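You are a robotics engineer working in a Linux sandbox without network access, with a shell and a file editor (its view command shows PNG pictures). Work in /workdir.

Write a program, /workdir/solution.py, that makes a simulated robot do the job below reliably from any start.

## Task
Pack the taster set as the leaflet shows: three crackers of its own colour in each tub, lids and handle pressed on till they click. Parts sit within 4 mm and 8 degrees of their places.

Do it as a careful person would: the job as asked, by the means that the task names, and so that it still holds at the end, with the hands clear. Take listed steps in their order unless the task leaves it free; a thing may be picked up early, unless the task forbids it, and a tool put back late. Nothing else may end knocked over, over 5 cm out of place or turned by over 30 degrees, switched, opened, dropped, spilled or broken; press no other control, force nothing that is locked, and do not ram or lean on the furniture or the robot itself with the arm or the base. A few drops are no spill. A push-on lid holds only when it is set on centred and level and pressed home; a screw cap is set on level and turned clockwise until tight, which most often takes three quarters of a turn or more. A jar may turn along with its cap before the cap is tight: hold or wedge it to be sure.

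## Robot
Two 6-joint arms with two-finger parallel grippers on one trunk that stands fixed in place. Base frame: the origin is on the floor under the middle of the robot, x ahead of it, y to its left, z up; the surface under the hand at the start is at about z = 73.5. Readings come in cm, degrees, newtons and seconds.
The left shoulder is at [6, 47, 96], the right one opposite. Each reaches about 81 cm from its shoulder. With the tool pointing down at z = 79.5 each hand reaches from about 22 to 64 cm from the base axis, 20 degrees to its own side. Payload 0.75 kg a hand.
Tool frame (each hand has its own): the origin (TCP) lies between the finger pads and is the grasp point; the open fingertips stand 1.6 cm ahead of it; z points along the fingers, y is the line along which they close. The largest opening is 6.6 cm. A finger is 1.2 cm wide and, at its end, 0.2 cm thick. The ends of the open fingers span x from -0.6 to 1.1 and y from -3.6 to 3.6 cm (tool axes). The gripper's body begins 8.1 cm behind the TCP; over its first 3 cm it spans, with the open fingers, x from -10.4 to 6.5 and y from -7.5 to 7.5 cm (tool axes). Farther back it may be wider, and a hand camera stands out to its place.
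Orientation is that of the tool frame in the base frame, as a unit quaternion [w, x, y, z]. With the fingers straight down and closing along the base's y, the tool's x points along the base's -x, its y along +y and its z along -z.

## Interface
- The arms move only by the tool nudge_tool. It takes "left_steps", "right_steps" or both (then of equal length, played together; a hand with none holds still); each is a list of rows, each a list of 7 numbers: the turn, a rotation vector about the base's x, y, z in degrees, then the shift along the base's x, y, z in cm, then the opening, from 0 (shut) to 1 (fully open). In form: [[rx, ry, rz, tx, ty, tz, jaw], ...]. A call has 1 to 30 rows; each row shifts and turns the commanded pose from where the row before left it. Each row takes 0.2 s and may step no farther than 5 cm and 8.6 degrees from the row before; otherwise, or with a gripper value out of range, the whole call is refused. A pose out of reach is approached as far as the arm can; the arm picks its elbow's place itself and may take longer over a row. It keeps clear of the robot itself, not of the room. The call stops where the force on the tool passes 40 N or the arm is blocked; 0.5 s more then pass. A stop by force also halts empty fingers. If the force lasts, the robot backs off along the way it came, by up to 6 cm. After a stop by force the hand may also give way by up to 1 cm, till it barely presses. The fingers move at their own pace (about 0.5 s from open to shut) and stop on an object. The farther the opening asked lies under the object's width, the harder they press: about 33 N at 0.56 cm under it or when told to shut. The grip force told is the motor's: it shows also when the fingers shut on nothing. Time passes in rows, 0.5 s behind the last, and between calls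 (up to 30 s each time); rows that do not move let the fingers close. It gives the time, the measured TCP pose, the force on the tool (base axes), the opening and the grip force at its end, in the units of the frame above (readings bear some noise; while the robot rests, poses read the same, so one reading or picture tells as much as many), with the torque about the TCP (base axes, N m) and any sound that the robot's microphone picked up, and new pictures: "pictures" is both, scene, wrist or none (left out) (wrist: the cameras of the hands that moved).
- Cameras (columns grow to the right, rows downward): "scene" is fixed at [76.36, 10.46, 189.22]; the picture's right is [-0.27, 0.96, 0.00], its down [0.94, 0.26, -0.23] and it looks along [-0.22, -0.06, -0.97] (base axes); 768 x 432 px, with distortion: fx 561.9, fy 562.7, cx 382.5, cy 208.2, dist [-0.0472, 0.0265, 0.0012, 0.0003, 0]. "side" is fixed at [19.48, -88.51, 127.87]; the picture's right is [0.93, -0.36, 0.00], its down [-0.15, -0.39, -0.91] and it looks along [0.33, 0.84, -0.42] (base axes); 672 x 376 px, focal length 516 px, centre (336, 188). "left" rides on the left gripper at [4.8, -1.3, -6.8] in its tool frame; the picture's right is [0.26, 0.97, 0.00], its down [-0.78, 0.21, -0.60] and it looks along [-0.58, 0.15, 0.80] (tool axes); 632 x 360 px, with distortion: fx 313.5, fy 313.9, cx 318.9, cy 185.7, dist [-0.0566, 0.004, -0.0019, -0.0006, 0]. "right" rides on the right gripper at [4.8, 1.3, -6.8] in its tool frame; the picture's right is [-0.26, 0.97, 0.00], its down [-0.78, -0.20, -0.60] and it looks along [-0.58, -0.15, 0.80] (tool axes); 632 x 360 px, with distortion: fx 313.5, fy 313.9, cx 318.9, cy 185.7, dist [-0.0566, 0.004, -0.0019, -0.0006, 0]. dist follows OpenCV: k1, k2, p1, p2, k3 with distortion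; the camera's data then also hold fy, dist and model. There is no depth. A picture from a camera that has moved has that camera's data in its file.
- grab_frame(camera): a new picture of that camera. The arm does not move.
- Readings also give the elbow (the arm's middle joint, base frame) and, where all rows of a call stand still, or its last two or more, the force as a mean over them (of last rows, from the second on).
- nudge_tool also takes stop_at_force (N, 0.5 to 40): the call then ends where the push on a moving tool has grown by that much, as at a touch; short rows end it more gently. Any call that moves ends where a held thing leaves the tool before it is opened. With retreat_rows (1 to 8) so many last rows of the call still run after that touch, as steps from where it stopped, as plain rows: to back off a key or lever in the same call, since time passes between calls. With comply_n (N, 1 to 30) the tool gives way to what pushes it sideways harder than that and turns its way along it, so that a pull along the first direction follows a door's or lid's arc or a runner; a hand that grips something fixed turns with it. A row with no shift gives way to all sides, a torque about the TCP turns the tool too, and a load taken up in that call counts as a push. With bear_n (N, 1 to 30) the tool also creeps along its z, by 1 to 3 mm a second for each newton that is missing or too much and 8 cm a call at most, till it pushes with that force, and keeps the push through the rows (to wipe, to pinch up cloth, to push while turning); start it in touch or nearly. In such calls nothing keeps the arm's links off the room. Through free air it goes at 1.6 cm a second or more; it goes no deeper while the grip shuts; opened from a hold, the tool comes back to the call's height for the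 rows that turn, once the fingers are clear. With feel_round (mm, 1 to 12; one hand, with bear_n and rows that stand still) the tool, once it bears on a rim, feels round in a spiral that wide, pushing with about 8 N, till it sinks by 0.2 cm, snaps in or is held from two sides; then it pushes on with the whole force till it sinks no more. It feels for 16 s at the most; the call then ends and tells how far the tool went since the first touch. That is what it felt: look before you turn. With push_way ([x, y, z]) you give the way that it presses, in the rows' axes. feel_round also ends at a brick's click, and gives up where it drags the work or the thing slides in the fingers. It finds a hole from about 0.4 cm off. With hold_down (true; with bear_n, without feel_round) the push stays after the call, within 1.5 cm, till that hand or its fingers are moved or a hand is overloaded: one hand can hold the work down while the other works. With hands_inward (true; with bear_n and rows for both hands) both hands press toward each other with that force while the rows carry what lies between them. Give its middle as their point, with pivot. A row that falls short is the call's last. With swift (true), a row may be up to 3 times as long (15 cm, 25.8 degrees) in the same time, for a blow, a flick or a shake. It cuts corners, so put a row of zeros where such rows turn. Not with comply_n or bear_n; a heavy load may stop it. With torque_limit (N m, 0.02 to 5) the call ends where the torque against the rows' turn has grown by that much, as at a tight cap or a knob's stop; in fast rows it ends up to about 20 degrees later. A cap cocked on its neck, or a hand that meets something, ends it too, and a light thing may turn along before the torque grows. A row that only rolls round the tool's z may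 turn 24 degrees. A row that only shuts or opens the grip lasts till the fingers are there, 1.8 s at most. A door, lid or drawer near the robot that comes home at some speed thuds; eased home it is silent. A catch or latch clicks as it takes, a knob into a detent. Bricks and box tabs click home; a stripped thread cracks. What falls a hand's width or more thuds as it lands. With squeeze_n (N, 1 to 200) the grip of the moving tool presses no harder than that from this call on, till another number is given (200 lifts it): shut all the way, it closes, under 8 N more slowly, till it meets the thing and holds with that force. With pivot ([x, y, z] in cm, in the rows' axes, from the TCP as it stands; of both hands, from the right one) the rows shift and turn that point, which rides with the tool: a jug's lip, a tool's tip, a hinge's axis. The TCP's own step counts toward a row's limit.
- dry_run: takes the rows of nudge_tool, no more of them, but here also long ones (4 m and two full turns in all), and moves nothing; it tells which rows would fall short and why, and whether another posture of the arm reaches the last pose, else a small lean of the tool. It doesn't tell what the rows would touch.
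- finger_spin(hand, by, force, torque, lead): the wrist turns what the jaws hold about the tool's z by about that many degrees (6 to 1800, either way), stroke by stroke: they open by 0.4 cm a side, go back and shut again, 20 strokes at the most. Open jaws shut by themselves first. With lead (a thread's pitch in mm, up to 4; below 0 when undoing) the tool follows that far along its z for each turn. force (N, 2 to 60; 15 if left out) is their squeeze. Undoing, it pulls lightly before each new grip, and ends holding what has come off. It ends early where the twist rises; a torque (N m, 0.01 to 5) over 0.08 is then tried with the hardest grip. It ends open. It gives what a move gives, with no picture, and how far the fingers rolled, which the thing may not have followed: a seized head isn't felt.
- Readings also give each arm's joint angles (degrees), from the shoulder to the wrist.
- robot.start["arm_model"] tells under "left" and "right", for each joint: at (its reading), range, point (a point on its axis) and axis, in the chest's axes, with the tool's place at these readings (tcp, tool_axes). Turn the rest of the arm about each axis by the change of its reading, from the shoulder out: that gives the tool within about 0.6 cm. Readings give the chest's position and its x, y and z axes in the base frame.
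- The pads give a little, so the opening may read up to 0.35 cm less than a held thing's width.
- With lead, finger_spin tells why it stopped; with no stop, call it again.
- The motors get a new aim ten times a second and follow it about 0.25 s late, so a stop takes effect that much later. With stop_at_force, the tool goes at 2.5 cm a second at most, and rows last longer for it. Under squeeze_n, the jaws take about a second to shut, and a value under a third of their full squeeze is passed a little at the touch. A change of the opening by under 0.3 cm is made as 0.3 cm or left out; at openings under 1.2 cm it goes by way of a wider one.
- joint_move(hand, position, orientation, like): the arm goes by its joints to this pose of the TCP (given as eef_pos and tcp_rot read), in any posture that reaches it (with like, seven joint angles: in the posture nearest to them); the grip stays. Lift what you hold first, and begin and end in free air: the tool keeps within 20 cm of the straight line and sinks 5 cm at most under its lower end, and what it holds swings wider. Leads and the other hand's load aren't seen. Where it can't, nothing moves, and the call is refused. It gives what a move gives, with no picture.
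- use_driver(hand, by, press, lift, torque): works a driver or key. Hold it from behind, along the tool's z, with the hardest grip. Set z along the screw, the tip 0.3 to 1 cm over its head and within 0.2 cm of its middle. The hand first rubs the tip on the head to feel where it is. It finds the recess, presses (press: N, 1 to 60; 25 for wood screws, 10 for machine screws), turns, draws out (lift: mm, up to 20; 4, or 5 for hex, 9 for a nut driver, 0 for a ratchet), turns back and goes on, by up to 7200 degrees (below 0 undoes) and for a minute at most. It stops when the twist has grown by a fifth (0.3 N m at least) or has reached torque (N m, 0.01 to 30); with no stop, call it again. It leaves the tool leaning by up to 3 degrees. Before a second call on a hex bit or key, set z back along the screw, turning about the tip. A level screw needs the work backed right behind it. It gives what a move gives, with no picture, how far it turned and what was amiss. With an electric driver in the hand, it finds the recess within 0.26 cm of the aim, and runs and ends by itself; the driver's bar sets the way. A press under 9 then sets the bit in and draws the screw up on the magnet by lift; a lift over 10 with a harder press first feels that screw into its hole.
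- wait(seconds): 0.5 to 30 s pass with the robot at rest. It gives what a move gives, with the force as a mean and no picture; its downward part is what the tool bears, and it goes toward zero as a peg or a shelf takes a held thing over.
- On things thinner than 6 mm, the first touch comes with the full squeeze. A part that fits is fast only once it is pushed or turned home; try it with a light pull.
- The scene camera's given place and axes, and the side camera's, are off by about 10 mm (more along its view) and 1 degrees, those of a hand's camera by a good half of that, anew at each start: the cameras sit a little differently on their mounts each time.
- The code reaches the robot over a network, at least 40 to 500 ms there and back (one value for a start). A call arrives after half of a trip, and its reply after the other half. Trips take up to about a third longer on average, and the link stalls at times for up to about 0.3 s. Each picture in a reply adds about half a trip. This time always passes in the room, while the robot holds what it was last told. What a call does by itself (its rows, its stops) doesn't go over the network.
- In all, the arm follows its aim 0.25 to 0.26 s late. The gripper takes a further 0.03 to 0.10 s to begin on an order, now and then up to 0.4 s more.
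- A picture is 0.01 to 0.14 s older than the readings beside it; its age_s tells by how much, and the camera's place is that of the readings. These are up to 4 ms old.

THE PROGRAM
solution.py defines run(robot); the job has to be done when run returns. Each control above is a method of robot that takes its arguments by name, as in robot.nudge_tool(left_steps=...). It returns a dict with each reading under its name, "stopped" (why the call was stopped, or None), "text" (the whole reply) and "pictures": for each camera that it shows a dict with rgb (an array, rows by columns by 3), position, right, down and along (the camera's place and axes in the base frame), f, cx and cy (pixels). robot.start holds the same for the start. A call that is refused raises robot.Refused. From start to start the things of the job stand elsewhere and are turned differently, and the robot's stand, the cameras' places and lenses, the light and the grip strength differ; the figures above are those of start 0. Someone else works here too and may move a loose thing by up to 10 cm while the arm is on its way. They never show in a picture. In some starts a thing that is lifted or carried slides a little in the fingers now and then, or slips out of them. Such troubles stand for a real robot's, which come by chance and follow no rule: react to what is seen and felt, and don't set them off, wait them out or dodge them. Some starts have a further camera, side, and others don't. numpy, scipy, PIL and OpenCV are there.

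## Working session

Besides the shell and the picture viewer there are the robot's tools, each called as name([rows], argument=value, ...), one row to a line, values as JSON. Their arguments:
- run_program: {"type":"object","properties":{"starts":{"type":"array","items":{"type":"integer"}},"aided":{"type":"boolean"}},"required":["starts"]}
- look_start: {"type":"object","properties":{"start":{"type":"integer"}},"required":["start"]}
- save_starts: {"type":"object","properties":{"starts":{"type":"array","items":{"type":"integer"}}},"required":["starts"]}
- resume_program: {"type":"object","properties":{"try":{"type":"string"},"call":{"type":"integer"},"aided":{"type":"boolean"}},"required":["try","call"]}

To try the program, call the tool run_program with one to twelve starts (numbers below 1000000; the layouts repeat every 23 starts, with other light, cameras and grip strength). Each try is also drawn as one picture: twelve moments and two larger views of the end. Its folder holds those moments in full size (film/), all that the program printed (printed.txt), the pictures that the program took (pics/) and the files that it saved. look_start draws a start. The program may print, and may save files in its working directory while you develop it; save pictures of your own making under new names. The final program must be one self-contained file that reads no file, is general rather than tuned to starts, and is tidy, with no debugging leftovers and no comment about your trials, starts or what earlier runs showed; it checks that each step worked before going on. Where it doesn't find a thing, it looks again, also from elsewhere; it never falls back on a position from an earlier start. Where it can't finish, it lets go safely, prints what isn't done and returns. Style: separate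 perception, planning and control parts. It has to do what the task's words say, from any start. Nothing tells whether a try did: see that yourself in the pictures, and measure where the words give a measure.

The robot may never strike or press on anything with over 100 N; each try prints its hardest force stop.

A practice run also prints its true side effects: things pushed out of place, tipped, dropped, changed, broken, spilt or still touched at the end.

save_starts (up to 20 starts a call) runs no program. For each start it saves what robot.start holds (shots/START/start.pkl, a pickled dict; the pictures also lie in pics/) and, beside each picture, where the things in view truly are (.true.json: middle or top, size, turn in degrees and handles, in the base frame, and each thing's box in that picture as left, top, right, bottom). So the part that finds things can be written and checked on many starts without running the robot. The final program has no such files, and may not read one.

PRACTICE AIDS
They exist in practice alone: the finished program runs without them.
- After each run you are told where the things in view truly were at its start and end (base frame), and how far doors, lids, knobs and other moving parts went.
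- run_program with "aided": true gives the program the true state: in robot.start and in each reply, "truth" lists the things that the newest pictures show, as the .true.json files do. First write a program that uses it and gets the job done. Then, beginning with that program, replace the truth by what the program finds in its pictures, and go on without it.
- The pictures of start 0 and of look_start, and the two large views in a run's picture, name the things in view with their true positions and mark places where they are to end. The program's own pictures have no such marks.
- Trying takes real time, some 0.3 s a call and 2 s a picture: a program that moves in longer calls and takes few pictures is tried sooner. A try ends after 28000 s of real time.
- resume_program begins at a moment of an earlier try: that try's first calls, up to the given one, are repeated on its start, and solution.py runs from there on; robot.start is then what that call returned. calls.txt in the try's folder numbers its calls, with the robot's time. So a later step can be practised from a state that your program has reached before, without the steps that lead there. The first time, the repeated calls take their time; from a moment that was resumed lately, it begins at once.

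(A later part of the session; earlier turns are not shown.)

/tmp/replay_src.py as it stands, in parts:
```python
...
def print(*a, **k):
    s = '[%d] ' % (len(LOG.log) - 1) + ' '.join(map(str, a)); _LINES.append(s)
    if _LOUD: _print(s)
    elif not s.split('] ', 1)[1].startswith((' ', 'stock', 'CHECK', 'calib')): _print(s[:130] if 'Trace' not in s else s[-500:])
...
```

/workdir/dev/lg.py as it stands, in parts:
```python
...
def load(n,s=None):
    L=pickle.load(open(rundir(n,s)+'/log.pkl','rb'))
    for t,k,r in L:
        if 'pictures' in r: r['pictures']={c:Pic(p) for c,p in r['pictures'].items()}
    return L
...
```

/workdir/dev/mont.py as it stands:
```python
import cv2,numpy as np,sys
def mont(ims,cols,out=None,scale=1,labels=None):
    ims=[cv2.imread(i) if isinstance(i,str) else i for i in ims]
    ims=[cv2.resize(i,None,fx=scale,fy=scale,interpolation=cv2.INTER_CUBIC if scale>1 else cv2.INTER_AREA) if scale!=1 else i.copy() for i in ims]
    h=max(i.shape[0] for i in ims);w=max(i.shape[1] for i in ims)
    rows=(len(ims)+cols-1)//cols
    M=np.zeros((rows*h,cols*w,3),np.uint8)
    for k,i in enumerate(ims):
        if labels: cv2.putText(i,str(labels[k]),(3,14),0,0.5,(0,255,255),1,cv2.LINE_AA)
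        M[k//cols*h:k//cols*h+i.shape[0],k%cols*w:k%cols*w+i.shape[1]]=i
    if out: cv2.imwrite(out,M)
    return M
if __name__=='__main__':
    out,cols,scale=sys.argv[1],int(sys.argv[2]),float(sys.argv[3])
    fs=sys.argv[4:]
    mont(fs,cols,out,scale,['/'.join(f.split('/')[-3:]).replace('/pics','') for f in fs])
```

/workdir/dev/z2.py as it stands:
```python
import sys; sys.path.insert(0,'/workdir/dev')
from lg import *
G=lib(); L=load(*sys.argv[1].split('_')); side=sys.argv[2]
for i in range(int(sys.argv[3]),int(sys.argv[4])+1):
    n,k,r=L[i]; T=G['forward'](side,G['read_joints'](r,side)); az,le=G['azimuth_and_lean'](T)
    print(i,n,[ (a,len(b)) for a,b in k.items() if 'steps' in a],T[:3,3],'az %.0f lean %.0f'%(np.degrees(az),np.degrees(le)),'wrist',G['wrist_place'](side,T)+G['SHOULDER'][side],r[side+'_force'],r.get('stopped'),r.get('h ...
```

run_program(starts=[832027,833040,831014,841144,842157,847222,848235,849248], aided=true)

```text
start 832027: the program ran to its end; ended at 1238 s after 508 calls; force stops 0; side effects: none; picture: runs/052_start832027/film.png
truly, at the start (base frame, cm): pink tub carrier middle [56.3, 2.2, 74.7], turned -90.0 degrees; green taster tub middle [57.0, -27.8, 77.1], turned 166.0 degrees; green wheel cracker middle [51.9, 37.4, 74.7], turned -131.0 degrees; green wheel cracker middle [58.1, 26.0, 74.7], turned 141.0 degrees; green wheel cracker middle [62.5, 43.4, 74.7], turned -87.0 degrees; orange taster tub middle [38.5, -12.7, 77.1], turned 55.0 degrees; orange wheel cracker middle [52.7, 25.9, 74.7], turned -95.0 degrees; orange wheel cracker middle [57.2, 43.1, 74.7], turned 88.0 degrees; orange wheel cracker middle [63.2, 32.2, 74.7], turned 71.0 degrees; red taster tub middle [45.0, 5.6,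 77.1], turned -104.0 degrees; red wheel cracker middle [51.5, 42.5, 74.7], turned 85.0 degrees; red wheel cracker middle [57.7, 32.1, 74.7], turned -13.0 degrees; red wheel cracker middle [62.7, 37.5, 74.7], turned 174.0 degrees; green taster lid middle [59.3, -36.5, 74.1], turned -2.0 degrees; orange taster lid middle [57.2, -19.1, 74.1], turned -131.0 degrees; red taster lid middle [38.9, -22.8, 74.1], turned -151.0 degrees
truly, at the end (base frame, cm): pink tub carrier middle [30.7, 6.0, 74.7], turned -90.0 degrees; green taster tub middle [30.8, 13.3, 77.8], turned -134.0 degrees; green wheel cracker middle [31.1, 13.9, 77.1], turned -45.0 degrees; green wheel cracker middle [31.3, 13.2, 75.4], turned 90.0 degrees; green wheel cracker middle [30.2, 12.7, 78.6], turned -126.0 degrees; orange taster tub middle [30.7, 6.0, 77.8], turned 75.0 degrees; orange wheel cracker middle [30.7, 6.1, 75.4], turned -114.0 degrees; orange wheel cracker middle [30.2, 6.7, 78.5], turned 26.0 degrees; orange wheel cracker middle [31.1, 5.5, 77.1], turned 62.0 degrees; red taster tub middle [30.8, -1.1, 77.8], turned -120.0 degrees; red wheel cracker middle [30.9, -2.2, 78.8], turned 4.0 degrees; red wheel cracker middle [30.7, -1.1, 75.4], turned -58.0 degrees; red wheel cracker middle [30.8, -0.5, 77.1], turned 23.0 degrees; green taster lid middle [30.8, 13.3, 81.2], turned 79.0 degrees; orange taster lid middle [30.7, 6.0, 81.2], turned -94.0 degrees; red taster lid middle [30.8, -1.1, 81.2], turned -126.0 degrees
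[346] DROP ('leg', 0.45) [55.78 -6.32 77.38]
[347] Packing the pink handle: injected drop.
[402] !! SLID pink handle [-0.71  0.61  0.38 -1.36 -2.15  0.24]
[411] DROP ('bar', 0.2) [45.76  8.28 83.21]
[412] Packing the pink handle: injected drop.
[479] !! SLID pink handle [-0.26  0.75 -0.1  -1.43 -0.69  0.12]
[508] The taster set is packed.
[508] real s 1150 cpu 55

start 833040: the program ran to its end; ended at 1006 s after 475 calls; force stops 0; side effects: none; picture: runs/052_start833040/film.png
truly, at the start (base frame, cm): pink tub carrier middle [45.4, 13.1, 74.7], turned 174.0 degrees; green taster tub middle [43.7, -32.6, 77.1], turned 169.0 degrees; green wheel cracker middle [43.3, 36.8, 74.7], turned -114.0 degrees; green wheel cracker middle [52.6, 27.8, 74.7], turned 159.0 degrees; green wheel cracker middle [51.6, 45.6, 74.7], turned -69.0 degrees; orange taster tub middle [49.3, 1.6, 77.1], turned -83.0 degrees; orange wheel cracker middle [47.4, 26.1, 74.7], turned -78.0 degrees; orange wheel cracker middle [46.6, 43.8, 74.7], turned 105.0 degrees; orange wheel cracker middle [55.6, 35.2, 74.7], turned 89.0 degrees; red taster tub middle [56.2, -9.0, 77.1], turned 132.0 degrees; red wheel cracker middle [41.4, 41.5, 74.7], turned 102.0 degrees; red wheel cracker middle [50.4, 33.4, 74.7], turned 4.0 degrees; red wheel cracker middle [53.6, 40.1, 74.7], turned -169.0 degrees; green taster lid middle [47.1, -41.7, 74.1], turned -176.0 degrees; orange taster lid middle [54.2, -21.9, 74.1], turned 34.0 degrees; red taster lid middle [59.7, -32.1, 74.1], turned 144.0 degrees
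truly, at the end (base frame, cm): pink tub carrier middle [28.9, 2.8, 74.7], turned 90.0 degrees; green taster tub middle [29.0, -4.5, 77.8], turned -151.0 degrees; green wheel cracker middle [28.0, -4.6, 77.4], turned -103.0 degrees; green wheel cracker middle [29.5, -4.4, 75.4], turned 97.0 degrees; green wheel cracker middle [29.9, -4.4, 77.6], turned -36.0 degrees; orange taster tub middle [28.9, 2.8, 77.8], turned -111.0 degrees; orange wheel cracker middle [29.4, 2.6, 75.4], turned -114.0 degrees; orange wheel cracker middle [29.8, 2.8, 78.5], turned 59.0 degrees; orange wheel cracker middle [28.3, 2.7, 77.1], turned 23.0 degrees; red taster tub middle [28.9, 10.1, 77.8], turned 176.0 degrees; red wheel cracker middle [29.1, 9.1, 78.4], turned -33.0 degrees; red wheel cracker middle [28.7, 9.3, 75.8], turned -28.0 degrees; red wheel cracker middle [29.1, 11.1, 76.8], turned 172.0 degrees; green taster lid middle [29.0, -4.5, 81.2], turned -122.0 degrees; orange taster lid middle [28.9, 2.8, 81.2], turned 74.0 degrees; red taster lid middle [28.9, 10.1, 81.2], turned -165.0 degrees
[327] DROP ('leg', 0.32) [58.16 -5.82 77.53]
[328] Packing the pink handle: injected drop.
[393] DROP ('leg', 0.59) [43.77  4.69 76.5 ]
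[394] Packing the pink handle: injected drop.
[475] The taster set is packed.
[475] real s 984 cpu 56

start 831014: the program ran to its end; ended at 1156 s after 497 calls; force stops 0; side effects: none; picture: runs/052_start831014/film.png
truly, at the start (base frame, cm): pink tub carrier middle [44.7, 6.6, 74.7], turned -6.0 degrees; green taster tub middle [71.8, -32.3, 77.1], turned -70.0 degrees; green wheel cracker middle [52.6, 35.9, 74.7], turned -120.0 degrees; green wheel cracker middle [60.8, 25.9, 74.7], turned 152.0 degrees; green wheel cracker middle [61.9, 43.8, 74.7], turned -76.0 degrees; orange taster tub middle [47.3, -19.2, 77.1], turned 60.0 degrees; orange wheel cracker middle [55.6, 24.8, 74.7], turned -84.0 degrees; orange wheel cracker middle [56.7, 42.5, 74.7], turned 98.0 degrees; orange wheel cracker middle [64.7, 32.9, 74.7], turned 82.0 degrees; red taster tub middle [57.4, -24.8, 77.1], turned 146.0 degrees; red wheel cracker middle [51.3, 40.8, 74.7], turned 96.0 degrees; red wheel cracker middle [59.3, 31.7, 74.7], turned -2.0 degrees; red wheel cracker middle [63.2, 38.0, 74.7], turned -175.0 degrees; green taster lid middle [57.3, -41.8, 74.1], turned -29.0 degrees; orange taster lid middle [66.6, -21.1, 74.1], turned -121.0 degrees; red taster lid middle [54.9, -6.4, 74.1], turned 90.0 degrees
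truly, at the end (base frame, cm): pink tub carrier middle [28.6, 3.1, 74.7], turned -90.0 degrees; green taster tub middle [28.6, 10.3, 77.8], turned 13.0 degrees; green wheel cracker middle [28.8, 10.8, 77.1], turned 177.0 degrees; green wheel cracker middle [28.2, 9.9, 75.4], turned 123.0 degrees; green wheel cracker middle [28.2, 9.3, 78.8], turned -15.0 degrees; orange taster tub middle [28.5, 3.2, 77.8], turned 92.0 degrees; orange wheel cracker middle [28.1, 3.0, 75.4], turned -127.0 degrees; orange wheel cracker middle [28.3, 2.3, 77.6], turned 9.0 degrees; orange wheel cracker middle [28.2, 4.2, 77.6], turned 28.0 degrees; red taster tub middle [28.6, -4.2, 77.8], turned -175.0 degrees; red wheel cracker middle [27.6, -4.6, 77.3], turned -61.0 degrees; red wheel cracker middle [29.1, -4.0, 75.4], turned -58.0 degrees; red wheel cracker middle [29.4, -4.3, 77.6], turned 113.0 degrees; green taster lid middle [28.6, 10.3, 81.2], turned 49.0 degrees; orange taster lid middle [28.5, 3.2, 81.2], turned -78.0 degrees; red taster lid middle [28.6, -4.2, 81.2], turned 113.0 degrees
[321] DROP ('leg', 0.3) [59.36 -5.08 77.35]
[322] Packing the pink handle: injected drop.
[399] DROP ('bar', 0.63) [33.05  6.22 83.46]
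[400] !! None thud
[400] Packing the pink handle: injected drop.
[439] Packing the pink handle: the handle is not to be seen.
[478] Packing the pink handle: the handle is not to be seen.
[497] Not done. Not packed: pink handle.
[497] real s 1072 cpu 58

start 841144: the program ran to its end; ended at 1064 s after 498 calls; force stops 0; side effects: none; picture: runs/052_start841144/film.png
truly, at the start (base frame, cm): pink tub carrier middle [44.2, -5.1, 74.7], turned -6.0 degrees; green taster tub middle [50.5, -23.5, 77.1], turned -12.0 degrees; green wheel cracker middle [41.9, 25.0, 74.7], turned -137.0 degrees; green wheel cracker middle [46.9, 13.0, 74.7], turned 135.0 degrees; green wheel cracker middle [53.1, 29.8, 74.7], turned -93.0 degrees; orange taster tub middle [34.5, -30.5, 77.1], turned -106.0 degrees; orange wheel cracker middle [41.6, 13.5, 74.7], turned -101.0 degrees; orange wheel cracker middle [47.8, 30.1, 74.7], turned 81.0 degrees; orange wheel cracker middle [52.7, 18.6, 74.7], turned 65.0 degrees; red taster tub middle [72.8, -30.4, 77.1], turned -22.0 degrees; red wheel cracker middle [42.1, 30.0, 74.7], turned 79.0 degrees; red wheel cracker middle [47.2, 19.0, 74.7], turned -19.0 degrees; red wheel cracker middle [52.8, 23.9, 74.7], turned 168.0 degrees; green taster lid middle [50.4, -36.4, 74.1], turned 166.0 degrees; orange taster lid middle [60.4, -18.1, 74.1], turned 45.0 degrees; red taster lid middle [62.7, -30.7, 74.1], turned -54.0 degrees
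truly, at the end (base frame, cm): pink tub carrier middle [28.9, 2.5, 74.7], turned 90.0 degrees; green taster tub middle [29.0, -4.6, 77.8], turned 22.0 degrees; green wheel cracker middle [29.7, -4.6, 78.7], turned -151.0 degrees; green wheel cracker middle [29.4, -4.7, 75.4], turned 133.0 degrees; green wheel cracker middle [29.2, -4.5, 77.1], turned 17.0 degrees; orange taster tub middle [29.0, 2.6, 77.8], turned -71.0 degrees; orange wheel cracker middle [28.9, 2.1, 75.4], turned -124.0 degrees; orange wheel cracker middle [28.5, 1.5, 78.9], turned -25.0 degrees; orange wheel cracker middle [29.2, 3.3, 77.0], turned 25.0 degrees; red taster tub middle [28.9, 9.8, 77.8], turned 43.0 degrees; red wheel cracker middle [29.0, 8.8, 77.7], turned -15.0 degrees; red wheel cracker middle [28.9, 10.8, 77.3], turned -17.0 degrees; red wheel cracker middle [28.7, 9.3, 75.4], turned 145.0 degrees; green taster lid middle [29.0, -4.6, 81.2], turned -146.0 degrees; orange taster lid middle [29.0, 2.6, 81.2], turned 81.0 degrees; red taster lid middle [28.9, 9.8, 81.2], turned -3.0 degrees
[334] DROP ('leg', 0.3) [59.72 -2.6  77.91]
[335] Packing the pink handle: injected drop.
[403] DROP ('leg', 0.49) [45.72 -4.09 77.83]
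[404] Packing the pink handle: injected drop.
[498] The taster set is packed.
[498] real s 1003 cpu 64

start 842157: the program ran to its end; ended at 1002 s after 471 calls; force stops 0; side effects: none; picture: runs/052_start842157/film.png
truly, at the start (base frame, cm): pink tub carrier middle [54.8, -3.4, 74.7], turned -84.0 degrees; green taster tub middle [35.3, -21.6, 77.1], turned -74.0 degrees; green wheel cracker middle [41.3, 29.0, 74.7], turned -130.0 degrees; green wheel cracker middle [47.7, 17.7, 74.7], turned 142.0 degrees; green wheel cracker middle [51.8, 35.1, 74.7], turned -86.0 degrees; orange taster tub middle [50.1, -41.8, 77.1], turned 57.0 degrees; orange wheel cracker middle [42.3, 17.6, 74.7], turned -94.0 degrees; orange wheel cracker middle [46.4, 34.8, 74.7], turned 89.0 degrees; orange wheel cracker middle [52.7, 24.0, 74.7], turned 72.0 degrees; red taster tub middle [40.9, -8.6, 77.1], turned 153.0 degrees; red wheel cracker middle [40.8, 34.0, 74.7], turned 86.0 degrees; red wheel cracker middle [47.2, 23.8, 74.7], turned -12.0 degrees; red wheel cracker middle [52.1, 29.3, 74.7], turned 175.0 degrees; green taster lid middle [61.2, -40.7, 74.1], turned -93.0 degrees; orange taster lid middle [73.7, -29.4, 74.1], turned -171.0 degrees; red taster lid middle [55.3, -28.4, 74.1], turned -123.0 degrees
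truly, at the end (base frame, cm): pink tub carrier middle [31.2, 3.3, 74.7], turned -89.0 degrees; green taster tub middle [31.2, 10.5, 77.8], turned -12.0 degrees; green wheel cracker middle [31.7, 10.4, 77.1], turned -119.0 degrees; green wheel cracker middle [30.7, 10.3, 75.4], turned 33.0 degrees; green wheel cracker middle [30.3, 10.7, 78.5], turned -103.0 degrees; orange taster tub middle [31.1, 3.5, 77.8], turned 114.0 degrees; orange wheel cracker middle [31.2, 3.2, 75.4], turned -132.0 degrees; orange wheel cracker middle [30.4, 4.1, 79.2], turned 45.0 degrees; orange wheel cracker middle [31.5, 3.1, 77.1], turned 66.0 degrees; red taster tub middle [31.4, -3.9, 77.8], turned 165.0 degrees; red wheel cracker middle [31.4, -4.8, 76.0], turned 11.0 degrees; red wheel cracker middle [31.3, -3.0, 76.0], turned 12.0 degrees; red wheel cracker middle [31.3, -4.3, 78.1], turned 133.0 degrees; green taster lid middle [31.2, 10.5, 81.2], turned -34.0 degrees; orange taster lid middle [31.1, 3.5, 81.2], turned -74.0 degrees; red taster lid middle [31.4, -3.9, 81.2], turned -83.0 degrees
[322] DROP ('leg', 0.12) [63.23 -0.8  78.34]
[323] Packing the pink handle: injected drop.
[389] DROP ('leg', 0.56) [43.89 -3.09 76.47]
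[390] Packing the pink handle: injected drop.
[471] The taster set is packed.
[471] real s 951 cpu 54

start 847222: the program ran to its end; ended at 733 s after 281 calls; force stops 0; side effects: none; picture: runs/052_start847222/film.png
truly, at the start (base frame, cm): pink tub carrier middle [46.0, 1.9, 74.7], turned -16.0 degrees; green taster tub middle [55.2, -19.6, 77.1], turned 29.0 degrees; green wheel cracker middle [51.1, 39.1, 74.7], turned -151.0 degrees; green wheel cracker middle [53.0, 26.3, 74.7], turned 122.0 degrees; green wheel cracker middle [63.1, 41.2, 74.7], turned -106.0 degrees; orange taster tub middle [35.5, -21.4, 77.1], turned 111.0 degrees; orange wheel cracker middle [48.0, 28.1, 74.7], turned -115.0 degrees; orange wheel cracker middle [58.0, 42.7, 74.7], turned 68.0 degrees; orange wheel cracker middle [60.0, 30.4, 74.7], turned 52.0 degrees; red taster tub middle [51.9, 14.7, 77.1], turned 3.0 degrees; red wheel cracker middle [52.4, 44.0, 74.7], turned 65.0 degrees; red wheel cracker middle [54.7, 32.2, 74.7], turned -33.0 degrees; red wheel cracker middle [61.3, 35.6, 74.7], turned 154.0 degrees; green taster lid middle [55.4, -34.3, 74.1], turned -21.0 degrees; orange taster lid middle [64.7, -19.5, 74.1], turned -69.0 degrees; red taster lid middle [67.9, -35.8, 74.1], turned -148.0 degrees
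truly, at the end (base frame, cm): pink tub carrier middle [28.4, 2.5, 74.7], turned -90.0 degrees; green taster tub middle [28.5, 9.7, 77.8], turned 68.0 degrees; green wheel cracker middle [51.1, 39.2, 74.7], turned -151.0 degrees; green wheel cracker middle [28.6, 9.7, 75.4], turned 88.0 degrees; green wheel cracker middle [63.1, 41.2, 74.7], turned -106.0 degrees; orange taster tub middle [28.5, 3.5, 78.4], turned -153.0 degrees; orange wheel cracker middle [28.5, 2.9, 76.0], turned -95.0 degrees; orange wheel cracker middle [58.0, 42.7, 74.7], turned 68.0 degrees; orange wheel cracker middle [60.0, 30.4, 74.7], turned 52.0 degrees; red taster tub middle [28.4, -4.7, 77.8], turned -27.0 degrees; red wheel cracker middle [52.4, 44.0, 74.7], turned 65.0 degrees; red wheel cracker middle [54.7, 32.2, 74.7], turned -33.0 degrees; red wheel cracker middle [61.3, 35.6, 74.7], turned 154.0 degrees; green taster lid middle [55.4, -34.3, 74.1], turned -21.0 degrees; orange taster lid middle [64.7, -19.5, 74.1], turned -69.0 degrees; red taster lid middle [67.9, -35.8, 74.1], turned -148.0 degrees
[136] !! MOVED pink tub carrier [29.0, 3.0, 74.7] -90.0 [28.4, 2.5, 74.7] -90.0 0
[137] Packing the orange cracker: the orange tub is not in its socket.
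[169] Packing the orange tub: the orange tub is not to be seen.
[200] Packing the orange tub: the orange tub is not to be seen.
[217] Packing the orange tub: there is no way to move the orange tub.
[248] Packing the orange tub: the orange tub is not to be seen.
[281] Not done. Not packed: orange tub, red cracker, green cracker, orange cracker, red cracker, green cracker, orange cracker, re
[281] real s 638 cpu 57

start 848235: the program ran to its end; ended at 982 s after 488 calls; force stops 0; side effects: none; picture: runs/052_start848235/film.png
truly, at the start (base frame, cm): pink tub carrier middle [44.1, 14.0, 74.7], turned 4.0 degrees; green taster tub middle [58.5, -23.9, 77.1], turned -174.0 degrees; green wheel cracker middle [42.9, 36.8, 74.7], turned -107.0 degrees; green wheel cracker middle [53.3, 29.1, 74.7], turned 166.0 degrees; green wheel cracker middle [50.1, 46.7, 74.7], turned -62.0 degrees; orange taster tub middle [42.0, -14.0, 77.1], turned -119.0 degrees; orange wheel cracker middle [48.4, 26.8, 74.7], turned -70.0 degrees; orange wheel cracker middle [45.3, 44.2, 74.7], turned 112.0 degrees; orange wheel cracker middle [55.4, 36.8, 74.7], turned 96.0 degrees; red taster tub middle [51.8, -1.6, 77.1], turned -155.0 degrees; red wheel cracker middle [40.5, 41.3, 74.7], turned 109.0 degrees; red wheel cracker middle [50.4, 34.4, 74.7], turned 12.0 degrees; red wheel cracker middle [52.7, 41.4, 74.7], turned -162.0 degrees; green taster lid middle [70.7, -41.0, 74.1], turned 80.0 degrees; orange taster lid middle [48.4, -37.7, 74.1], turned 150.0 degrees; red taster lid middle [74.7, -30.0, 74.1], turned -64.0 degrees
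truly, at the end (base frame, cm): pink tub carrier middle [29.0, 2.7, 74.7], turned -90.0 degrees; green taster tub middle [29.2, 9.9, 77.8], turned -116.0 degrees; green wheel cracker middle [28.1, 10.0, 77.3], turned -102.0 degrees; green wheel cracker middle [29.7, 10.0, 75.4], turned 113.0 degrees; green wheel cracker middle [30.1, 9.7, 77.6], turned -118.0 degrees; orange taster tub middle [28.9, 2.7, 77.8], turned -95.0 degrees; orange wheel cracker middle [28.1, 2.8, 75.8], turned -81.0 degrees; orange wheel cracker middle [28.0, 2.9, 78.3], turned 56.0 degrees; red taster tub middle [28.9, -4.4, 77.8], turned -126.0 degrees; red wheel cracker middle [28.1, -4.8, 78.5], turned 81.0 degrees; red wheel cracker middle [28.6, -4.7, 75.4], turned -36.0 degrees; red wheel cracker middle [29.4, -4.1, 77.1], turned 142.0 degrees; green taster lid middle [29.2, 9.9, 81.2], turned 143.0 degrees; orange taster lid middle [28.9, 2.7, 81.2], turned -157.0 degrees; red taster lid middle [28.9, -4.4, 81.2], turned 56.0 degrees; pink carrier handle middle [29.0, 2.7, 80.2], turned 89.0 degrees
[338] DROP ('leg', 0.47) [53.15 -4.06 77.57]
[339] Packing the pink handle: injected drop.
[404] DROP ('leg', 0.42) [43.96 -8.88 76.65]
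[405] Packing the pink handle: injected drop.
[488] The taster set is packed.
[488] real s 937 cpu 60

start 849248: the program ran to its end; ended at 1097 s after 499 calls; force stops 0; side effects: none; picture: runs/052_start849248/film.png
truly, at the start (base frame, cm): pink tub carrier middle [45.0, 3.9, 74.7], turned 174.0 degrees; green taster tub middle [73.1, -26.0, 77.1], turned 51.0 degrees; green wheel cracker middle [43.5, 30.1, 74.7], turned -129.0 degrees; green wheel cracker middle [50.1, 18.9, 74.7], turned 143.0 degrees; green wheel cracker middle [53.9, 36.4, 74.7], turned -85.0 degrees; orange taster tub middle [49.0, -6.8, 77.1], turned 27.0 degrees; orange wheel cracker middle [44.7, 18.7, 74.7], turned -93.0 degrees; orange wheel cracker middle [48.6, 36.0, 74.7], turned 90.0 degrees; orange wheel cracker middle [55.0, 25.2, 74.7], turned 73.0 degrees; red taster tub middle [41.2, -19.0, 77.1], turned 3.0 degrees; red wheel cracker middle [43.0, 35.1, 74.7], turned 87.0 degrees; red wheel cracker middle [49.5, 24.9, 74.7], turned -11.0 degrees; red wheel cracker middle [54.4, 30.5, 74.7], turned 176.0 degrees; green taster lid middle [41.9, -33.0, 74.1], turned -125.0 degrees; orange taster lid middle [49.6, -16.3, 74.1], turned 154.0 degrees; red taster lid middle [54.4, -30.8, 74.1], turned 67.0 degrees
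truly, at the end (base frame, cm): pink tub carrier middle [28.5, 2.8, 74.7], turned 90.0 degrees; green taster tub middle [28.5, -4.3, 77.8], turned 166.0 degrees; green wheel cracker middle [27.6, -4.2, 78.5], turned -151.0 degrees; green wheel cracker middle [28.8, -4.2, 75.4], turned 14.0 degrees; green wheel cracker middle [29.1, -4.3, 77.1], turned 63.0 degrees; orange taster tub middle [28.6, 2.7, 77.8], turned 50.0 degrees; orange wheel cracker middle [28.2, 2.4, 75.4], turned -123.0 degrees; orange wheel cracker middle [28.4, 1.9, 78.6], turned 44.0 degrees; orange wheel cracker middle [29.0, 3.2, 77.1], turned 50.0 degrees; red taster tub middle [28.6, 10.0, 77.8], turned 33.0 degrees; red wheel cracker middle [28.6, 10.9, 76.0], turned -14.0 degrees; red wheel cracker middle [28.5, 9.1, 76.0], turned -14.0 degrees; red wheel cracker middle [29.4, 9.9, 78.1], turned 119.0 degrees; green taster lid middle [28.5, -4.3, 81.2], turned -85.0 degrees; orange taster lid middle [28.6, 2.7, 81.2], turned -175.0 degrees; red taster lid middle [28.6, 10.0, 81.2], turned 118.0 degrees
[330] DROP ('leg', 0.23) [61.45  3.35 77.94]
[331] Packing the pink handle: injected drop.
[382] Packing the pink handle: the fingers do not close well on the pink handle.
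[460] DROP ('bar', 1) [29.03  2.99 77.67]
[461] Packing the pink handle: injected drop.
[499] The taster set is packed.
[499] real s 1020 cpu 60
```

```bash
cd /workdir && awk -F'[][]' '$2>=60 && $2<=140' runs/052_start847222/dbg.txt | cut -c1-190 | tail -48; python dev/z2.py 52_847222 left 128 138 | cut -c1-200; python dev/lg.py 52_847222 v/a.png 3 0.8 128-137
```

```text
[63]   find orange tub [-0.03  0.   -0.01] (165 0.99) Terr [ 0.01 -0.09 -0.01] tilt 0
[68]   grip 4.76 9.5 at [-0.18  0.03  0.05  0.13 -0.15  0.18]
[69]   held [-0.12  0.    0.01 -0.33 -0.64  0.02] (116 0.91) Terr [-0.05 -0.1   0.1 ] tilt 0
[69]   carrier [-0.01 -0.02  0.05  0.15 -0.27 -0.04] (116 0.95) Terr [-0.07 -0.16  0.05] tilt 0
[74]   held [ 0.    0.   -0.    0.02  0.03 -0.01] (108 0.85) Terr [-0.13 -0.11  0.1 ] tilt 0
[77]   held [-0.03  0.02 -0.   -0.21 -0.35  0.01] (115 0.91) Terr [-0.05 -0.05  0.08] tilt 0
[77]   let go orange tub [29.05  3.05 74.28] F [1.9, 2.8, 6.7] w 4.76
[79]   seated orange tub [ 0.13 -0.01  0.06  0.26 -0.32 -0.  ] True (162 0.96) Terr [-0.04 -0.07  0.06] tilt 0
[79]   IN [('otu', [0.1, 0.1, 4.3], 0)]
[79] CHECKPOINT red tub
[79]   plan left cost 0.1 lean 8 az 0>0
[81]   find red tub [-0.02 -0.08  0.01] (168 0.99) Terr [-0.06  0.03  0.01] tilt 0
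[83]   find red tub [-0.04 -0.   -0.01] (166 0.99) Terr [-0.09  0.03 -0.  ] tilt 0
[86]   grip 4.72 10.0 at [ 0.06  0.07  0.03 -0.04 -0.14 -0.21]
[87]   held [-0.11  0.02  0.01 -0.07 -0.46 -0.  ] (118 0.93) Terr [-0.04 -0.13  0.05] tilt 0
[87]   carrier [ 0.03  0.03 -0.04 -0.05 -0.05 -0.21] (90 1.00) Terr [-0.04 -0.13 -0.04] tilt 0
[93]   held [-0.01  0.01  0.01 -0.06 -0.03 -0.  ] (115 0.91) Terr [-0.09 -0.18  0.09] tilt 0
[96]   held [ 0.02 -0.   -0.01  0.05  0.16 -0.01] (117 0.93) Terr [-0.08 -0.12  0.07] tilt 0
[96]   let go red tub [28.92 -4.22 74.27] F [1.0, -2.5, 7.4] w 4.72
[98]   seated red tub [-0.   -0.05  0.05 -0.25 -0.26 -0.  ] True (162 0.95) Terr [-0.08 -0.11  0.05] tilt 0
[98]   IN [('rtu', [0.1, 0.0, 4.3], 0)]
[98] CHECKPOINT green cracker
[98]   plan left cost 0.0 lean 0 az -0>0
[99]   find green cracker [ 0.07 -0.04  0.  ] (39 0.97) Terr [-0.11  0.08 -0.  ] tilt 0
[101]   find green cracker [-0.02 -0.02  0.  ] (37 0.93) Terr [-0.13  0.06 -0.  ] tilt 0
[106]   grip 2.88 2.5 at [-0.36  0.07 -0.34  0.33  0.49  0.24]
[107]   held [-0.08 -0.06  0.02 -0.74  1.42 -0.05] (24 0.96) Terr [-0.21 -0.06  0.01] tilt 0
[107]   seated green tub [-0.06  0.   -0.03 -0.19  0.07  0.  ] True (103 1.00) Terr [-0.17 -0.1  -0.03] tilt 0
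[113]   arrive 5 [ 0.   -0.07 -0.08] [-0.21 -0.1   0.07]
[114]   held [ 0.01 -0.01  0.01 -0.33  0.96 -0.07] (23 0.96) Terr [-0.19 -0.12  0.08] tilt 2
[115]   let go green cracker [28.97 10.23 80.83] F [1.3, -0.5, 4.2] w 2.88
[119]   seated green tub [ 0.06  0.02 -0.02 -0.18 -0.22  0.  ] True (152 0.94) Terr [-0.05 -0.08 -0.02] tilt 0
[119]   IN [('gtu', [0.0, 0.1, 4.3], 0), ('gcr', [0.0, 0.2, 1.9], 0)]
[119] CHECKPOINT orange cracker
[119]   plan left cost 0.0 lean 0 az -0>0
[120]   find orange cracker [ 0.06  0.03 -0.  ] (39 0.97) Terr [-0.19  0.06 -0.  ] tilt 0
[122]   find orange cracker [-0.01 -0.04  0.  ] (34 0.85) Terr [-0.2   0.02 -0.  ] tilt 0
[127]   grip 2.92 4.4 at [-0.09 -0.04  0.02  0.09 -0.17  0.14]
[128]   held [-0.02 -0.06 -0.    2.91 -0.02  0.04] (24 0.96) Terr [-0.11 -0.08  0.03] tilt 1
[128]   seated orange tub [ 0.06 -0.06 -0.01 -0.22  0.05  0.  ] True (94 0.90) Terr [-0.08 -0.09 -0.01] tilt 0
[132]   held [-0.01 -0.02 -0.01  1.94 -0.88 -0.02] (26 1.00) Terr [-0.17 -0.09  0.17] tilt 3
[133]   let go orange cracker [28.91  3.04 81.  ] F [0.4, -0.4, 4.2] w 2.92
[136] !! MOVED pink tub carrier [29.0, 3.0, 74.7] -90.0 [28.4, 2.5, 74.7] -90.0 0
[137]   seated orange tub [-0.06  0.22 -0.   -0.01  0.03 -0.  ] False (24 0.15) Terr [ 0.4  -0.21  0.6 ] tilt 25
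[137] Packing the orange cracker: the orange tub is not in its socket.
128 nudge_tool [('left_steps', 17)] [32.51  3.53 85.79] az -58 lean 0 wrist [ 32.11   3.48 105.75] [-1.3, 1.6, 3.6] None None ['left']
129 nudge_tool [('left_steps', 2)] [29.07  2.73 85.38] az -58 lean 0 wrist [ 27.9   2.1 105.3] [7.1, -15.4, -3.6] None None []
130 nudge_tool [('left_steps', 5)] [29.08  2.8  83.72] az -58 lean 0 wrist [ 27.82   2.18 103.63] [0.2, -1.4, 3.8] None None []
131 nudge_tool [('left_steps', 5)] [28.98  2.65 83.56] az -58 lean 0 wrist [ 27.7    1.99 103.47] [0.2, -0.4, 3.6] None None []
132 nudge_tool [('left_steps', 1)] [28.97  2.66 83.53] az -58 lean 0 wrist [ 27.69   2.   103.44] [0.2, -0.6, 4.2] None None ['left']
133 nudge_tool [('left_steps', 2)] [28.94  2.69 82.76] az -58 lean 0 wrist [ 27.68   2.07 102.67] [0.4, -0.4, 4.2] None None []
134 nudge_tool [('left_steps', 1)] [29.12  2.83 82.64] az -58 lean 0 wrist [ 27.8    2.1  102.54] [0.5, 2.0, 4.3] None None []
135 nudge_tool [('left_steps', 1)] [29.65  3.06 82.68] az -58 lean 0 wrist [ 28.28   2.31 102.58] [-1.6, 7.1, 4.4] None None []
136 nudge_tool [('left_steps', 3)] [28.99  2.67 85.01] az -58 lean -0 wrist [ 27.8    1.92 104.92] [0.3, -1.2, -7.0] None None []
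137 nudge_tool [('left_steps', 3)] [28.18  3.87 88.12] az -58 lean 0 wrist [ 26.92   3.16 108.03] [7.3, -13.7, -4.1] None None ['left']
138 nudge_tool [('left_steps', 3)] [28.31  3.88 91.27] az -58 lean 0 wrist [ 27.06   3.11 111.18] [0.6, -1.7, -6.3] None None []
['128 left', '132 left', '137 left']
```

View /workdir/v/a.png

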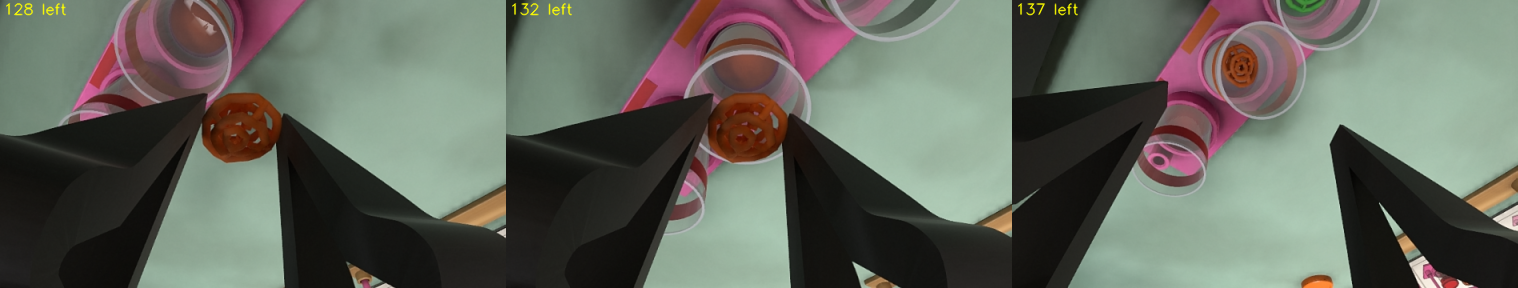

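```bash
cd /workdir && python - <<'E'
import sys; sys.path.insert(0,'/workdir/dev')
from lg import *
L=load(52,847222)
for i in list(range(114,120))+list(range(132,138)):
    n,k,r=L[i]; print(i,r['clock'],np.array(k['left_steps'])[-1],{a:b for a,b in k.items() if 'steps' not in a},'w',r['left_gripper_width'],'g',r['left_grasp_force'],r['left_eef_pos'],r['left_force'],r.get('heard'))
    if i>130: print('     ',[(t['name'][:14],t['centre'],t['tilt']) for t in r.get('truth') or [] if ('orange' in t['name'] and t['centre'][0]<35) or 'carrier' in t['name']])
E
```

```text
114 268.3 [0. 0. 0. 0. 0. 0. 0.] {'pictures': 'wrist'} w 2.88 g 3.4 [29.0, 10.16, 83.34] [0.9, -0.4, 4.0] None
115 269.8 [-0.    0.01 -0.01 -0.   -0.   -0.45  0.  ] {} w 2.88 g 3.2 [29.05, 10.11, 82.49] [1.3, -0.5, 4.2] None
116 270.9 [0.  0.  0.  0.  0.  0.  0.5] {} w 3.36 g 0.0 [29.04, 10.12, 82.45] [0.2, 0.2, 5.7] None
117 272.6 [0.  0.  0.  0.  0.  0.  0.3] {} w 1.92 g 0.1 [29.01, 10.13, 82.36] [-1.8, 0.9, 2.5] None
118 274.0 [-0.   -0.   -0.01 -0.02  0.02  0.9   0.3 ] {} w 1.92 g 0.1 [28.97, 10.1, 85.01] [0.7, -0.2, -6.4] None
119 275.5 [0. 0. 0. 0. 0. 0. 1.] {'pictures': 'wrist'} w 6.6 g 0.0 [28.11, 11.53, 88.11] [6.6, -10.6, -3.5] None
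132 302.3 [0. 0. 0. 0. 0. 0. 0.] {'pictures': 'wrist'} w 2.92 g 4.4 [28.97, 2.66, 83.53] [0.2, -0.6, 4.2] None
      [('pink tub carri', [29.0, 3.2, 74.7], 0), ('orange taster ', [29.1, 3.1, 77.8], 0), ('orange wheel c', [29.1, 3.1, 82.5], 3)]
133 303.8 [-0.    0.01 -0.01 -0.   -0.   -0.45  0.  ] {} w 2.92 g 4.0 [28.94, 2.69, 82.76] [0.4, -0.4, 4.2] None
      [('pink tub carri', [29.0, 3.2, 74.7], 0), ('orange taster ', [29.1, 3.1, 77.8], 0), ('orange wheel c', [29.0, 3.1, 81.8], 3)]
134 305.1 [0.   0.   0.   0.   0.   0.   0.51] {} w 3.44 g 0.5 [29.12, 2.83, 82.64] [0.5, 2.0, 4.3] None
      [('pink tub carri', [29.0, 3.0, 74.7], 0), ('orange taster ', [29.0, 3.0, 77.9], 4), ('orange wheel c', [28.7, 2.9, 75.7], 6)]
135 306.8 [0.  0.  0.  0.  0.  0.  0.3] {} w 2.12 g 0.3 [29.65, 3.06, 82.68] [-1.6, 7.1, 4.4] None
      [('pink tub carri', [29.0, 3.0, 74.7], 0), ('orange taster ', [29.0, 2.9, 77.9], 3), ('orange wheel c', [28.7, 2.9, 75.6], 3)]
136 308.3 [-0.01  0.02 -0.03 -0.02  0.03  0.84  0.3 ] {} w 2.08 g 0.0 [28.99, 2.67, 85.01] [0.3, -1.2, -7.0] None
      [('pink tub carri', [28.4, 2.5, 74.7], 0), ('orange taster ', [28.5, 3.4, 78.4], 25), ('orange wheel c', [28.7, 3.0, 76.2], 25)]
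137 309.8 [0. 0. 0. 0. 0. 0. 1.] {'pictures': 'wrist'} w 6.6 g 0.1 [28.18, 3.87, 88.12] [7.3, -13.7, -4.1] None
      [('pink tub carri', [28.4, 2.5, 74.7], 0), ('orange taster ', [28.5, 3.5, 78.4], 25), ('orange wheel c', [28.5, 2.9, 76.0], 25)]
```

```bash
cd /workdir && cat > dev/z6.py <<'E'
import sys; sys.path.insert(0,'/workdir/dev')
from lg import *
import os
tot=0; ev=[]; zs=[]
for d in sorted(glob.glob('/workdir/runs/0*')):
    n=int(d.split('/')[-1][:3])
    if n<int(sys.argv[1]) or not os.path.exists(d+'/log.pkl'): continue
    L=pickle.load(open(d+'/log.pkl','rb'))
    for i in range(2,len(L)-3):
        for s in('left','right'):
            k=L[i][1].get(s+'_steps')
            if k is not None and len(k)==1 and 0.45<k[0][6]<0.58 and 2.5<L[i-1][2][s+'_gripper_width']<3.2 and L[i][2][s+'_eef_pos'][2]>80:
                tot+=1; P=np.array([L[j][2][s+'_eef_pos'] for j in (i-1,i,i+1)])
                tl=[max([t['tilt'] for t in L[j][2].get('truth') or [] if 'taster tub' in t['name']] or [0]) for j in (i-1,i,i+1,i+2)]
                m=np.linalg.norm(np.diff(P[:,:2],axis=0),axis=1)
                if m.max()>.15 or max(tl)>0 or L[i][2].get('heard'): print(d[-15:],i,s,m,tl,P[0,2],L[i][2].get('heard'))
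print(tot)
E
python dev/z6.py 36
```

```text
036_start520073 166 left [0.05 0.23] [0, 0, 0, 0] 82.56 None
036_start520073 201 left [0.17 0.01] [0, 0, 0, 0] 82.52 None
036_start550091 245 left [0.13 0.  ] [0, 1, 0, 0] 82.5 None
036_start620013 166 left [0.08 0.22] [0, 0, 0, 0] 82.76 None
036_start620013 214 left [0.   0.23] [0, 0, 0, 0] 82.96 None
036_start630019 164 left [0.03 0.07] [0, 1, 0, 0] 82.47 None
036_start640002 110 left [0.05 0.2 ] [0, 0, 0, 0] 82.78 None
036_start650008 140 left [0.02 0.24] [0, 0, 0, 0] 82.98 None
036_start650008 171 left [0.02 0.06] [0, 1, 0, 0] 82.68 None
036_start660014 145 left [0.04 0.26] [0, 0, 0, 0] 82.99 None
036_start660014 213 left [0.01 0.16] [0, 0, 0, 0] 82.74 None
036_start670020 145 left [0.04 0.17] [0, 0, 0, 0] 83.05 None
036_start670020 160 left [0.16 0.1 ] [0, 0, 0, 0] 82.92 None
036_start670020 247 left [0.08 0.16] [0, 0, 0, 0] 83.04 None
036_start680016 225 left [0.02 0.22] [0, 0, 0, 0] 82.5 None
038_start700005 113 left [0.09 0.17] [0, 0, 0, 0] 82.67 None
039_start710135 127 left [0.06 0.17] [0, 0, 0, 0] 82.98 None
039_start710135 173 left [0.13 0.16] [0, 0, 0, 0] 82.9 None
039_start710135 235 left [0.04 0.21] [0, 0, 0, 0] 82.83 None
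039_start715200 106 left [0.16 0.08] [0, 0, 0, 0] 82.89 None
039_start715200 154 left [0.03 0.18] [0, 0, 0, 0] 83.02 None
039_start715200 208 left [0.01 0.16] [0, 0, 0, 0] 83.2 None
039_start718239 140 left [0.06 0.21] [0, 0, 0, 0] 82.87 None
039_start718239 204 left [0.2  0.07] [0, 0, 0, 0] 82.84 None
039_start718239 241 left [0.07 0.19] [0, 0, 0, 0] 83.29 None
039_start720265 110 left [0.1  0.27] [0, 0, 0, 0] 82.74 None
039_start720265 125 left [0.21 0.04] [0, 0, 0, 0] 82.55 None
039_start720265 179 left [0.06 0.22] [0, 2, 0, 0] 82.58 None
039_start720265 214 left [0.17 0.14] [0, 0, 0, 0] 82.87 None
046_start821282 208 left [0.03 0.01] [0, 1, 0, 0] 82.35 None
049_start832027 109 left [0.16 0.09] [0, 0, 0, 0] 82.68 None
049_start832027 127 left [0.13 0.05] [0, 1, 0, 0] 82.7 None
049_start832027 231 left [0.12 0.11] [0, 1, 0, 0] 82.7 None
049_start832027 248 left [0.03 0.16] [0, 0, 0, 0] 82.92 None
049_start836079 113 left [0.04 0.01] [0, 1, 0, 0] 82.92 None
049_start836079 128 left [0.01 0.17] [0, 0, 0, 0] 82.88 None
049_start836079 245 left [0.17 0.02] [0, 0, 0, 0] 83.33 None
049_start837092 130 left [0.21 0.02] [0, 0, 0, 0] 82.95 None
049_start837092 197 left [0.04 0.15] [0, 0, 0, 0] 83.23 None
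049_start837092 233 left [0.22 0.03] [0, 1, 0, 0] 83.0 None
049_start838105 143 left [0.02 0.3 ] [0, 0, 0, 0] 82.56 None
049_start838105 162 left [0.01 0.17] [0, 0, 0, 0] 82.63 None
049_start838105 194 left [0.08 0.17] [0, 0, 0, 0] 82.68 None
049_start839118 216 left [0.07 0.09] [0, 1, 0, 0] 82.49 None
049_start840131 123 left [0.09 0.17] [0, 0, 0, 0] 82.82 None
049_start840131 186 left [0.19 0.05] [0, 0, 0, 0] 82.92 None
050_start832027 106 left [0.02 0.19] [0, 0, 0, 0] 82.83 None
050_start832027 123 left [0.17 0.02] [0, 1, 0, 0] 82.82 None
050_start832027 141 left [0.06 0.16] [0, 0, 0, 0] 83.05 None
050_start832027 158 left [0.16 0.08] [0, 0, 0, 0] 82.91 None
050_start832027 211 left [0.03 0.1 ] [0, 1, 0, 0] 82.77 None
050_start833040 210 left [0.03 0.01] [0, 1, 0, 0] 82.67 None
050_start837092 172 left [0.03 0.19] [0, 0, 0, 0] 82.93 None
050_start837092 188 left [0.15 0.01] [0, 0, 0, 0] 83.38 None
050_start841144 154 left [0.17 0.18] [0, 0, 0, 0] 82.77 None
050_start846209 137 left [0.02 0.17] [0, 0, 0, 0] 82.61 None
050_start846209 183 left [0.01 0.19] [0, 0, 0, 0] 82.64 None
052_start832027 150 left [0.07 0.15] [0, 0, 0, 0] 82.79 None
052_start841144 155 left [0.2  0.02] [0, 0, 0, 0] 82.7 None
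052_start847222 134 left [0.23 0.58] [0, 4, 3, 25] 82.76 None
052_start848235 142 left [0.03 0.24] [0, 0, 0, 0] 82.77 None
052_start848235 159 left [0.06 0.18] [0, 0, 0, 0] 82.8 None
052_start848235 212 left [0.16 0.04] [0, 0, 0, 0] 82.74 None
560
```

```bash
cd /workdir && wc -l src/* && grep -n "def drop_in_cracker" -A60 src/50_job.py
```

```text
   261 src/10_geometry.py
   864 src/20_perception.py
   489 src/30_planning.py
   214 src/40_control.py
   546 src/50_job.py
  2374 total
305:    def drop_in_cracker(self, cracker):
306-        """Lets a cracker go in its tub's mouth; the fingers then close in, to be sure that it is gone."""
307-        tub = self.bench.tubs[cracker.colour]
308-        hand = self.pick_up_part(cracker, tub.frame @ CRACKER_IN_MOUTH, tub)
309-        tool = self.bring_over(hand, tub.frame @ CRACKER_IN_MOUTH,
310-                               lambda view: self.see_tub(tub, view) @ CRACKER_IN_MOUTH, (2.7, 0.9), tub)
311-        hand.move(tool, speed=0.5)
312-        held = hand.held
313-        hand.let_go(hand.opening + 0.45)
314-        hand.set_jaws(2.0)
315-        if hand.opening > 2.45:
316-            hand.load, hand.held = cracker, held
317-            raise Trouble(f"the {cracker} does not fall into its tub")
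318-        cracker.frame, cracker.packed = tub.frame, True
319-        hand.rise_to(tool[2, 3] + 2.5)
320-        hand.jaw = 1.0
321-        self.see_tub(tub, hand.look(way_out(tool)[1:]))
322-
323-    def press_home(self, thing):
324-        """Presses on the top of a lid or the handle, with shut fingers, till it clicks."""
325-        clicks, fingertips = self.link.clicks, (PAD_X, 0, TIP_Z)
326-        plan = need(plan_press(self.bench, thing), f"there is no way to press on the {thing}")
327-        hand = self.take_turn(plan.side)
328-        hand.jaw = 0.0
329-        hand.travel(self.way(hand, raised(plan.grasp, 3)))
330-        hand.arrive(raised(plan.grasp, 0.7), 0.15, [fingertips])
331-        hand.press(plan.grasp, fingertips, PRESS_FORCES)
332-        hand.move(raised(plan.grasp, 4), speed=2)
333-        hand.jaw = 1.0
334-        need(self.link.clicks > clicks, f"the {thing} does not click")
335-
336-    def press_on_lid(self, lid):
337-        tub, clicks = self.bench.tubs[lid.colour], self.link.clicks
338-        hand = self.pick_up_part(lid, tub.frame @ LID_ON_TUB, tub)
339-        tool = self.bring_over(hand, tub.frame @ LID_ON_TUB, lambda view: self.see_tub(tub, view) @ LID_ON_TUB,
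340-                               (4, 1.25), tub)
341-        need(hand.press(tool, hand.held[:3, 3], [3]) < 0.45, f"the {lid} does not go onto its tub")
342-        hand.let_go(FULL_OPENING)
343-        lid.frame = tub.frame @ LID_ON_TUB
344-        view = hand.look(way_out(tool))
345-        if self.link.clicks == clicks:
346-            laid = need(locate_on_tub(view, lid, tub.frame), f"the {lid} does not lie on its tub")
347-            need(np.linalg.norm(difference(laid, lid.frame)[:3]) < 0.7 and tilt(laid) < 6 * DEG,
348-                 f"the {lid} does not sit right on its tub")
349-            self.press_home(lid)
350-        lid.packed = True
351-
352-    def fetch_handle(self):
353-        """Gets the handle into a hand, from its stand or else from wherever it has fallen."""
354-        bench, handle = self.bench, self.bench.handle
355-        handle.frame = raised(need(bench.stand.frame, "the handle's stand is not to be seen"), HANDLE_IN_STAND)
356-        hand = self.take_turn(need(plan_handover(bench), "there is no way to draw the handle").side)
357-        views = [self.look_at(hand, apply(handle.frame, (0, 0, 4)), 32, 10 * OUTWARD[hand.side], 50)]
358-        score, stand = search_stand(views, around(bench.stand.frame, 13))
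359-        if score > 0.5:
360-            bench.stand.frame, handle.frame = stand, raised(stand, HANDLE_IN_STAND)
361-        views.append(self.look_at(hand, apply(handle.frame, (9 * OUTWARD[hand.side], 0, 4)), 24, 0, 55))
362-        frame = locate_standing_handle(views, handle.frame, 1.0)
363-        if frame is None:
364-            self.gather_handle()
365-        else:
```

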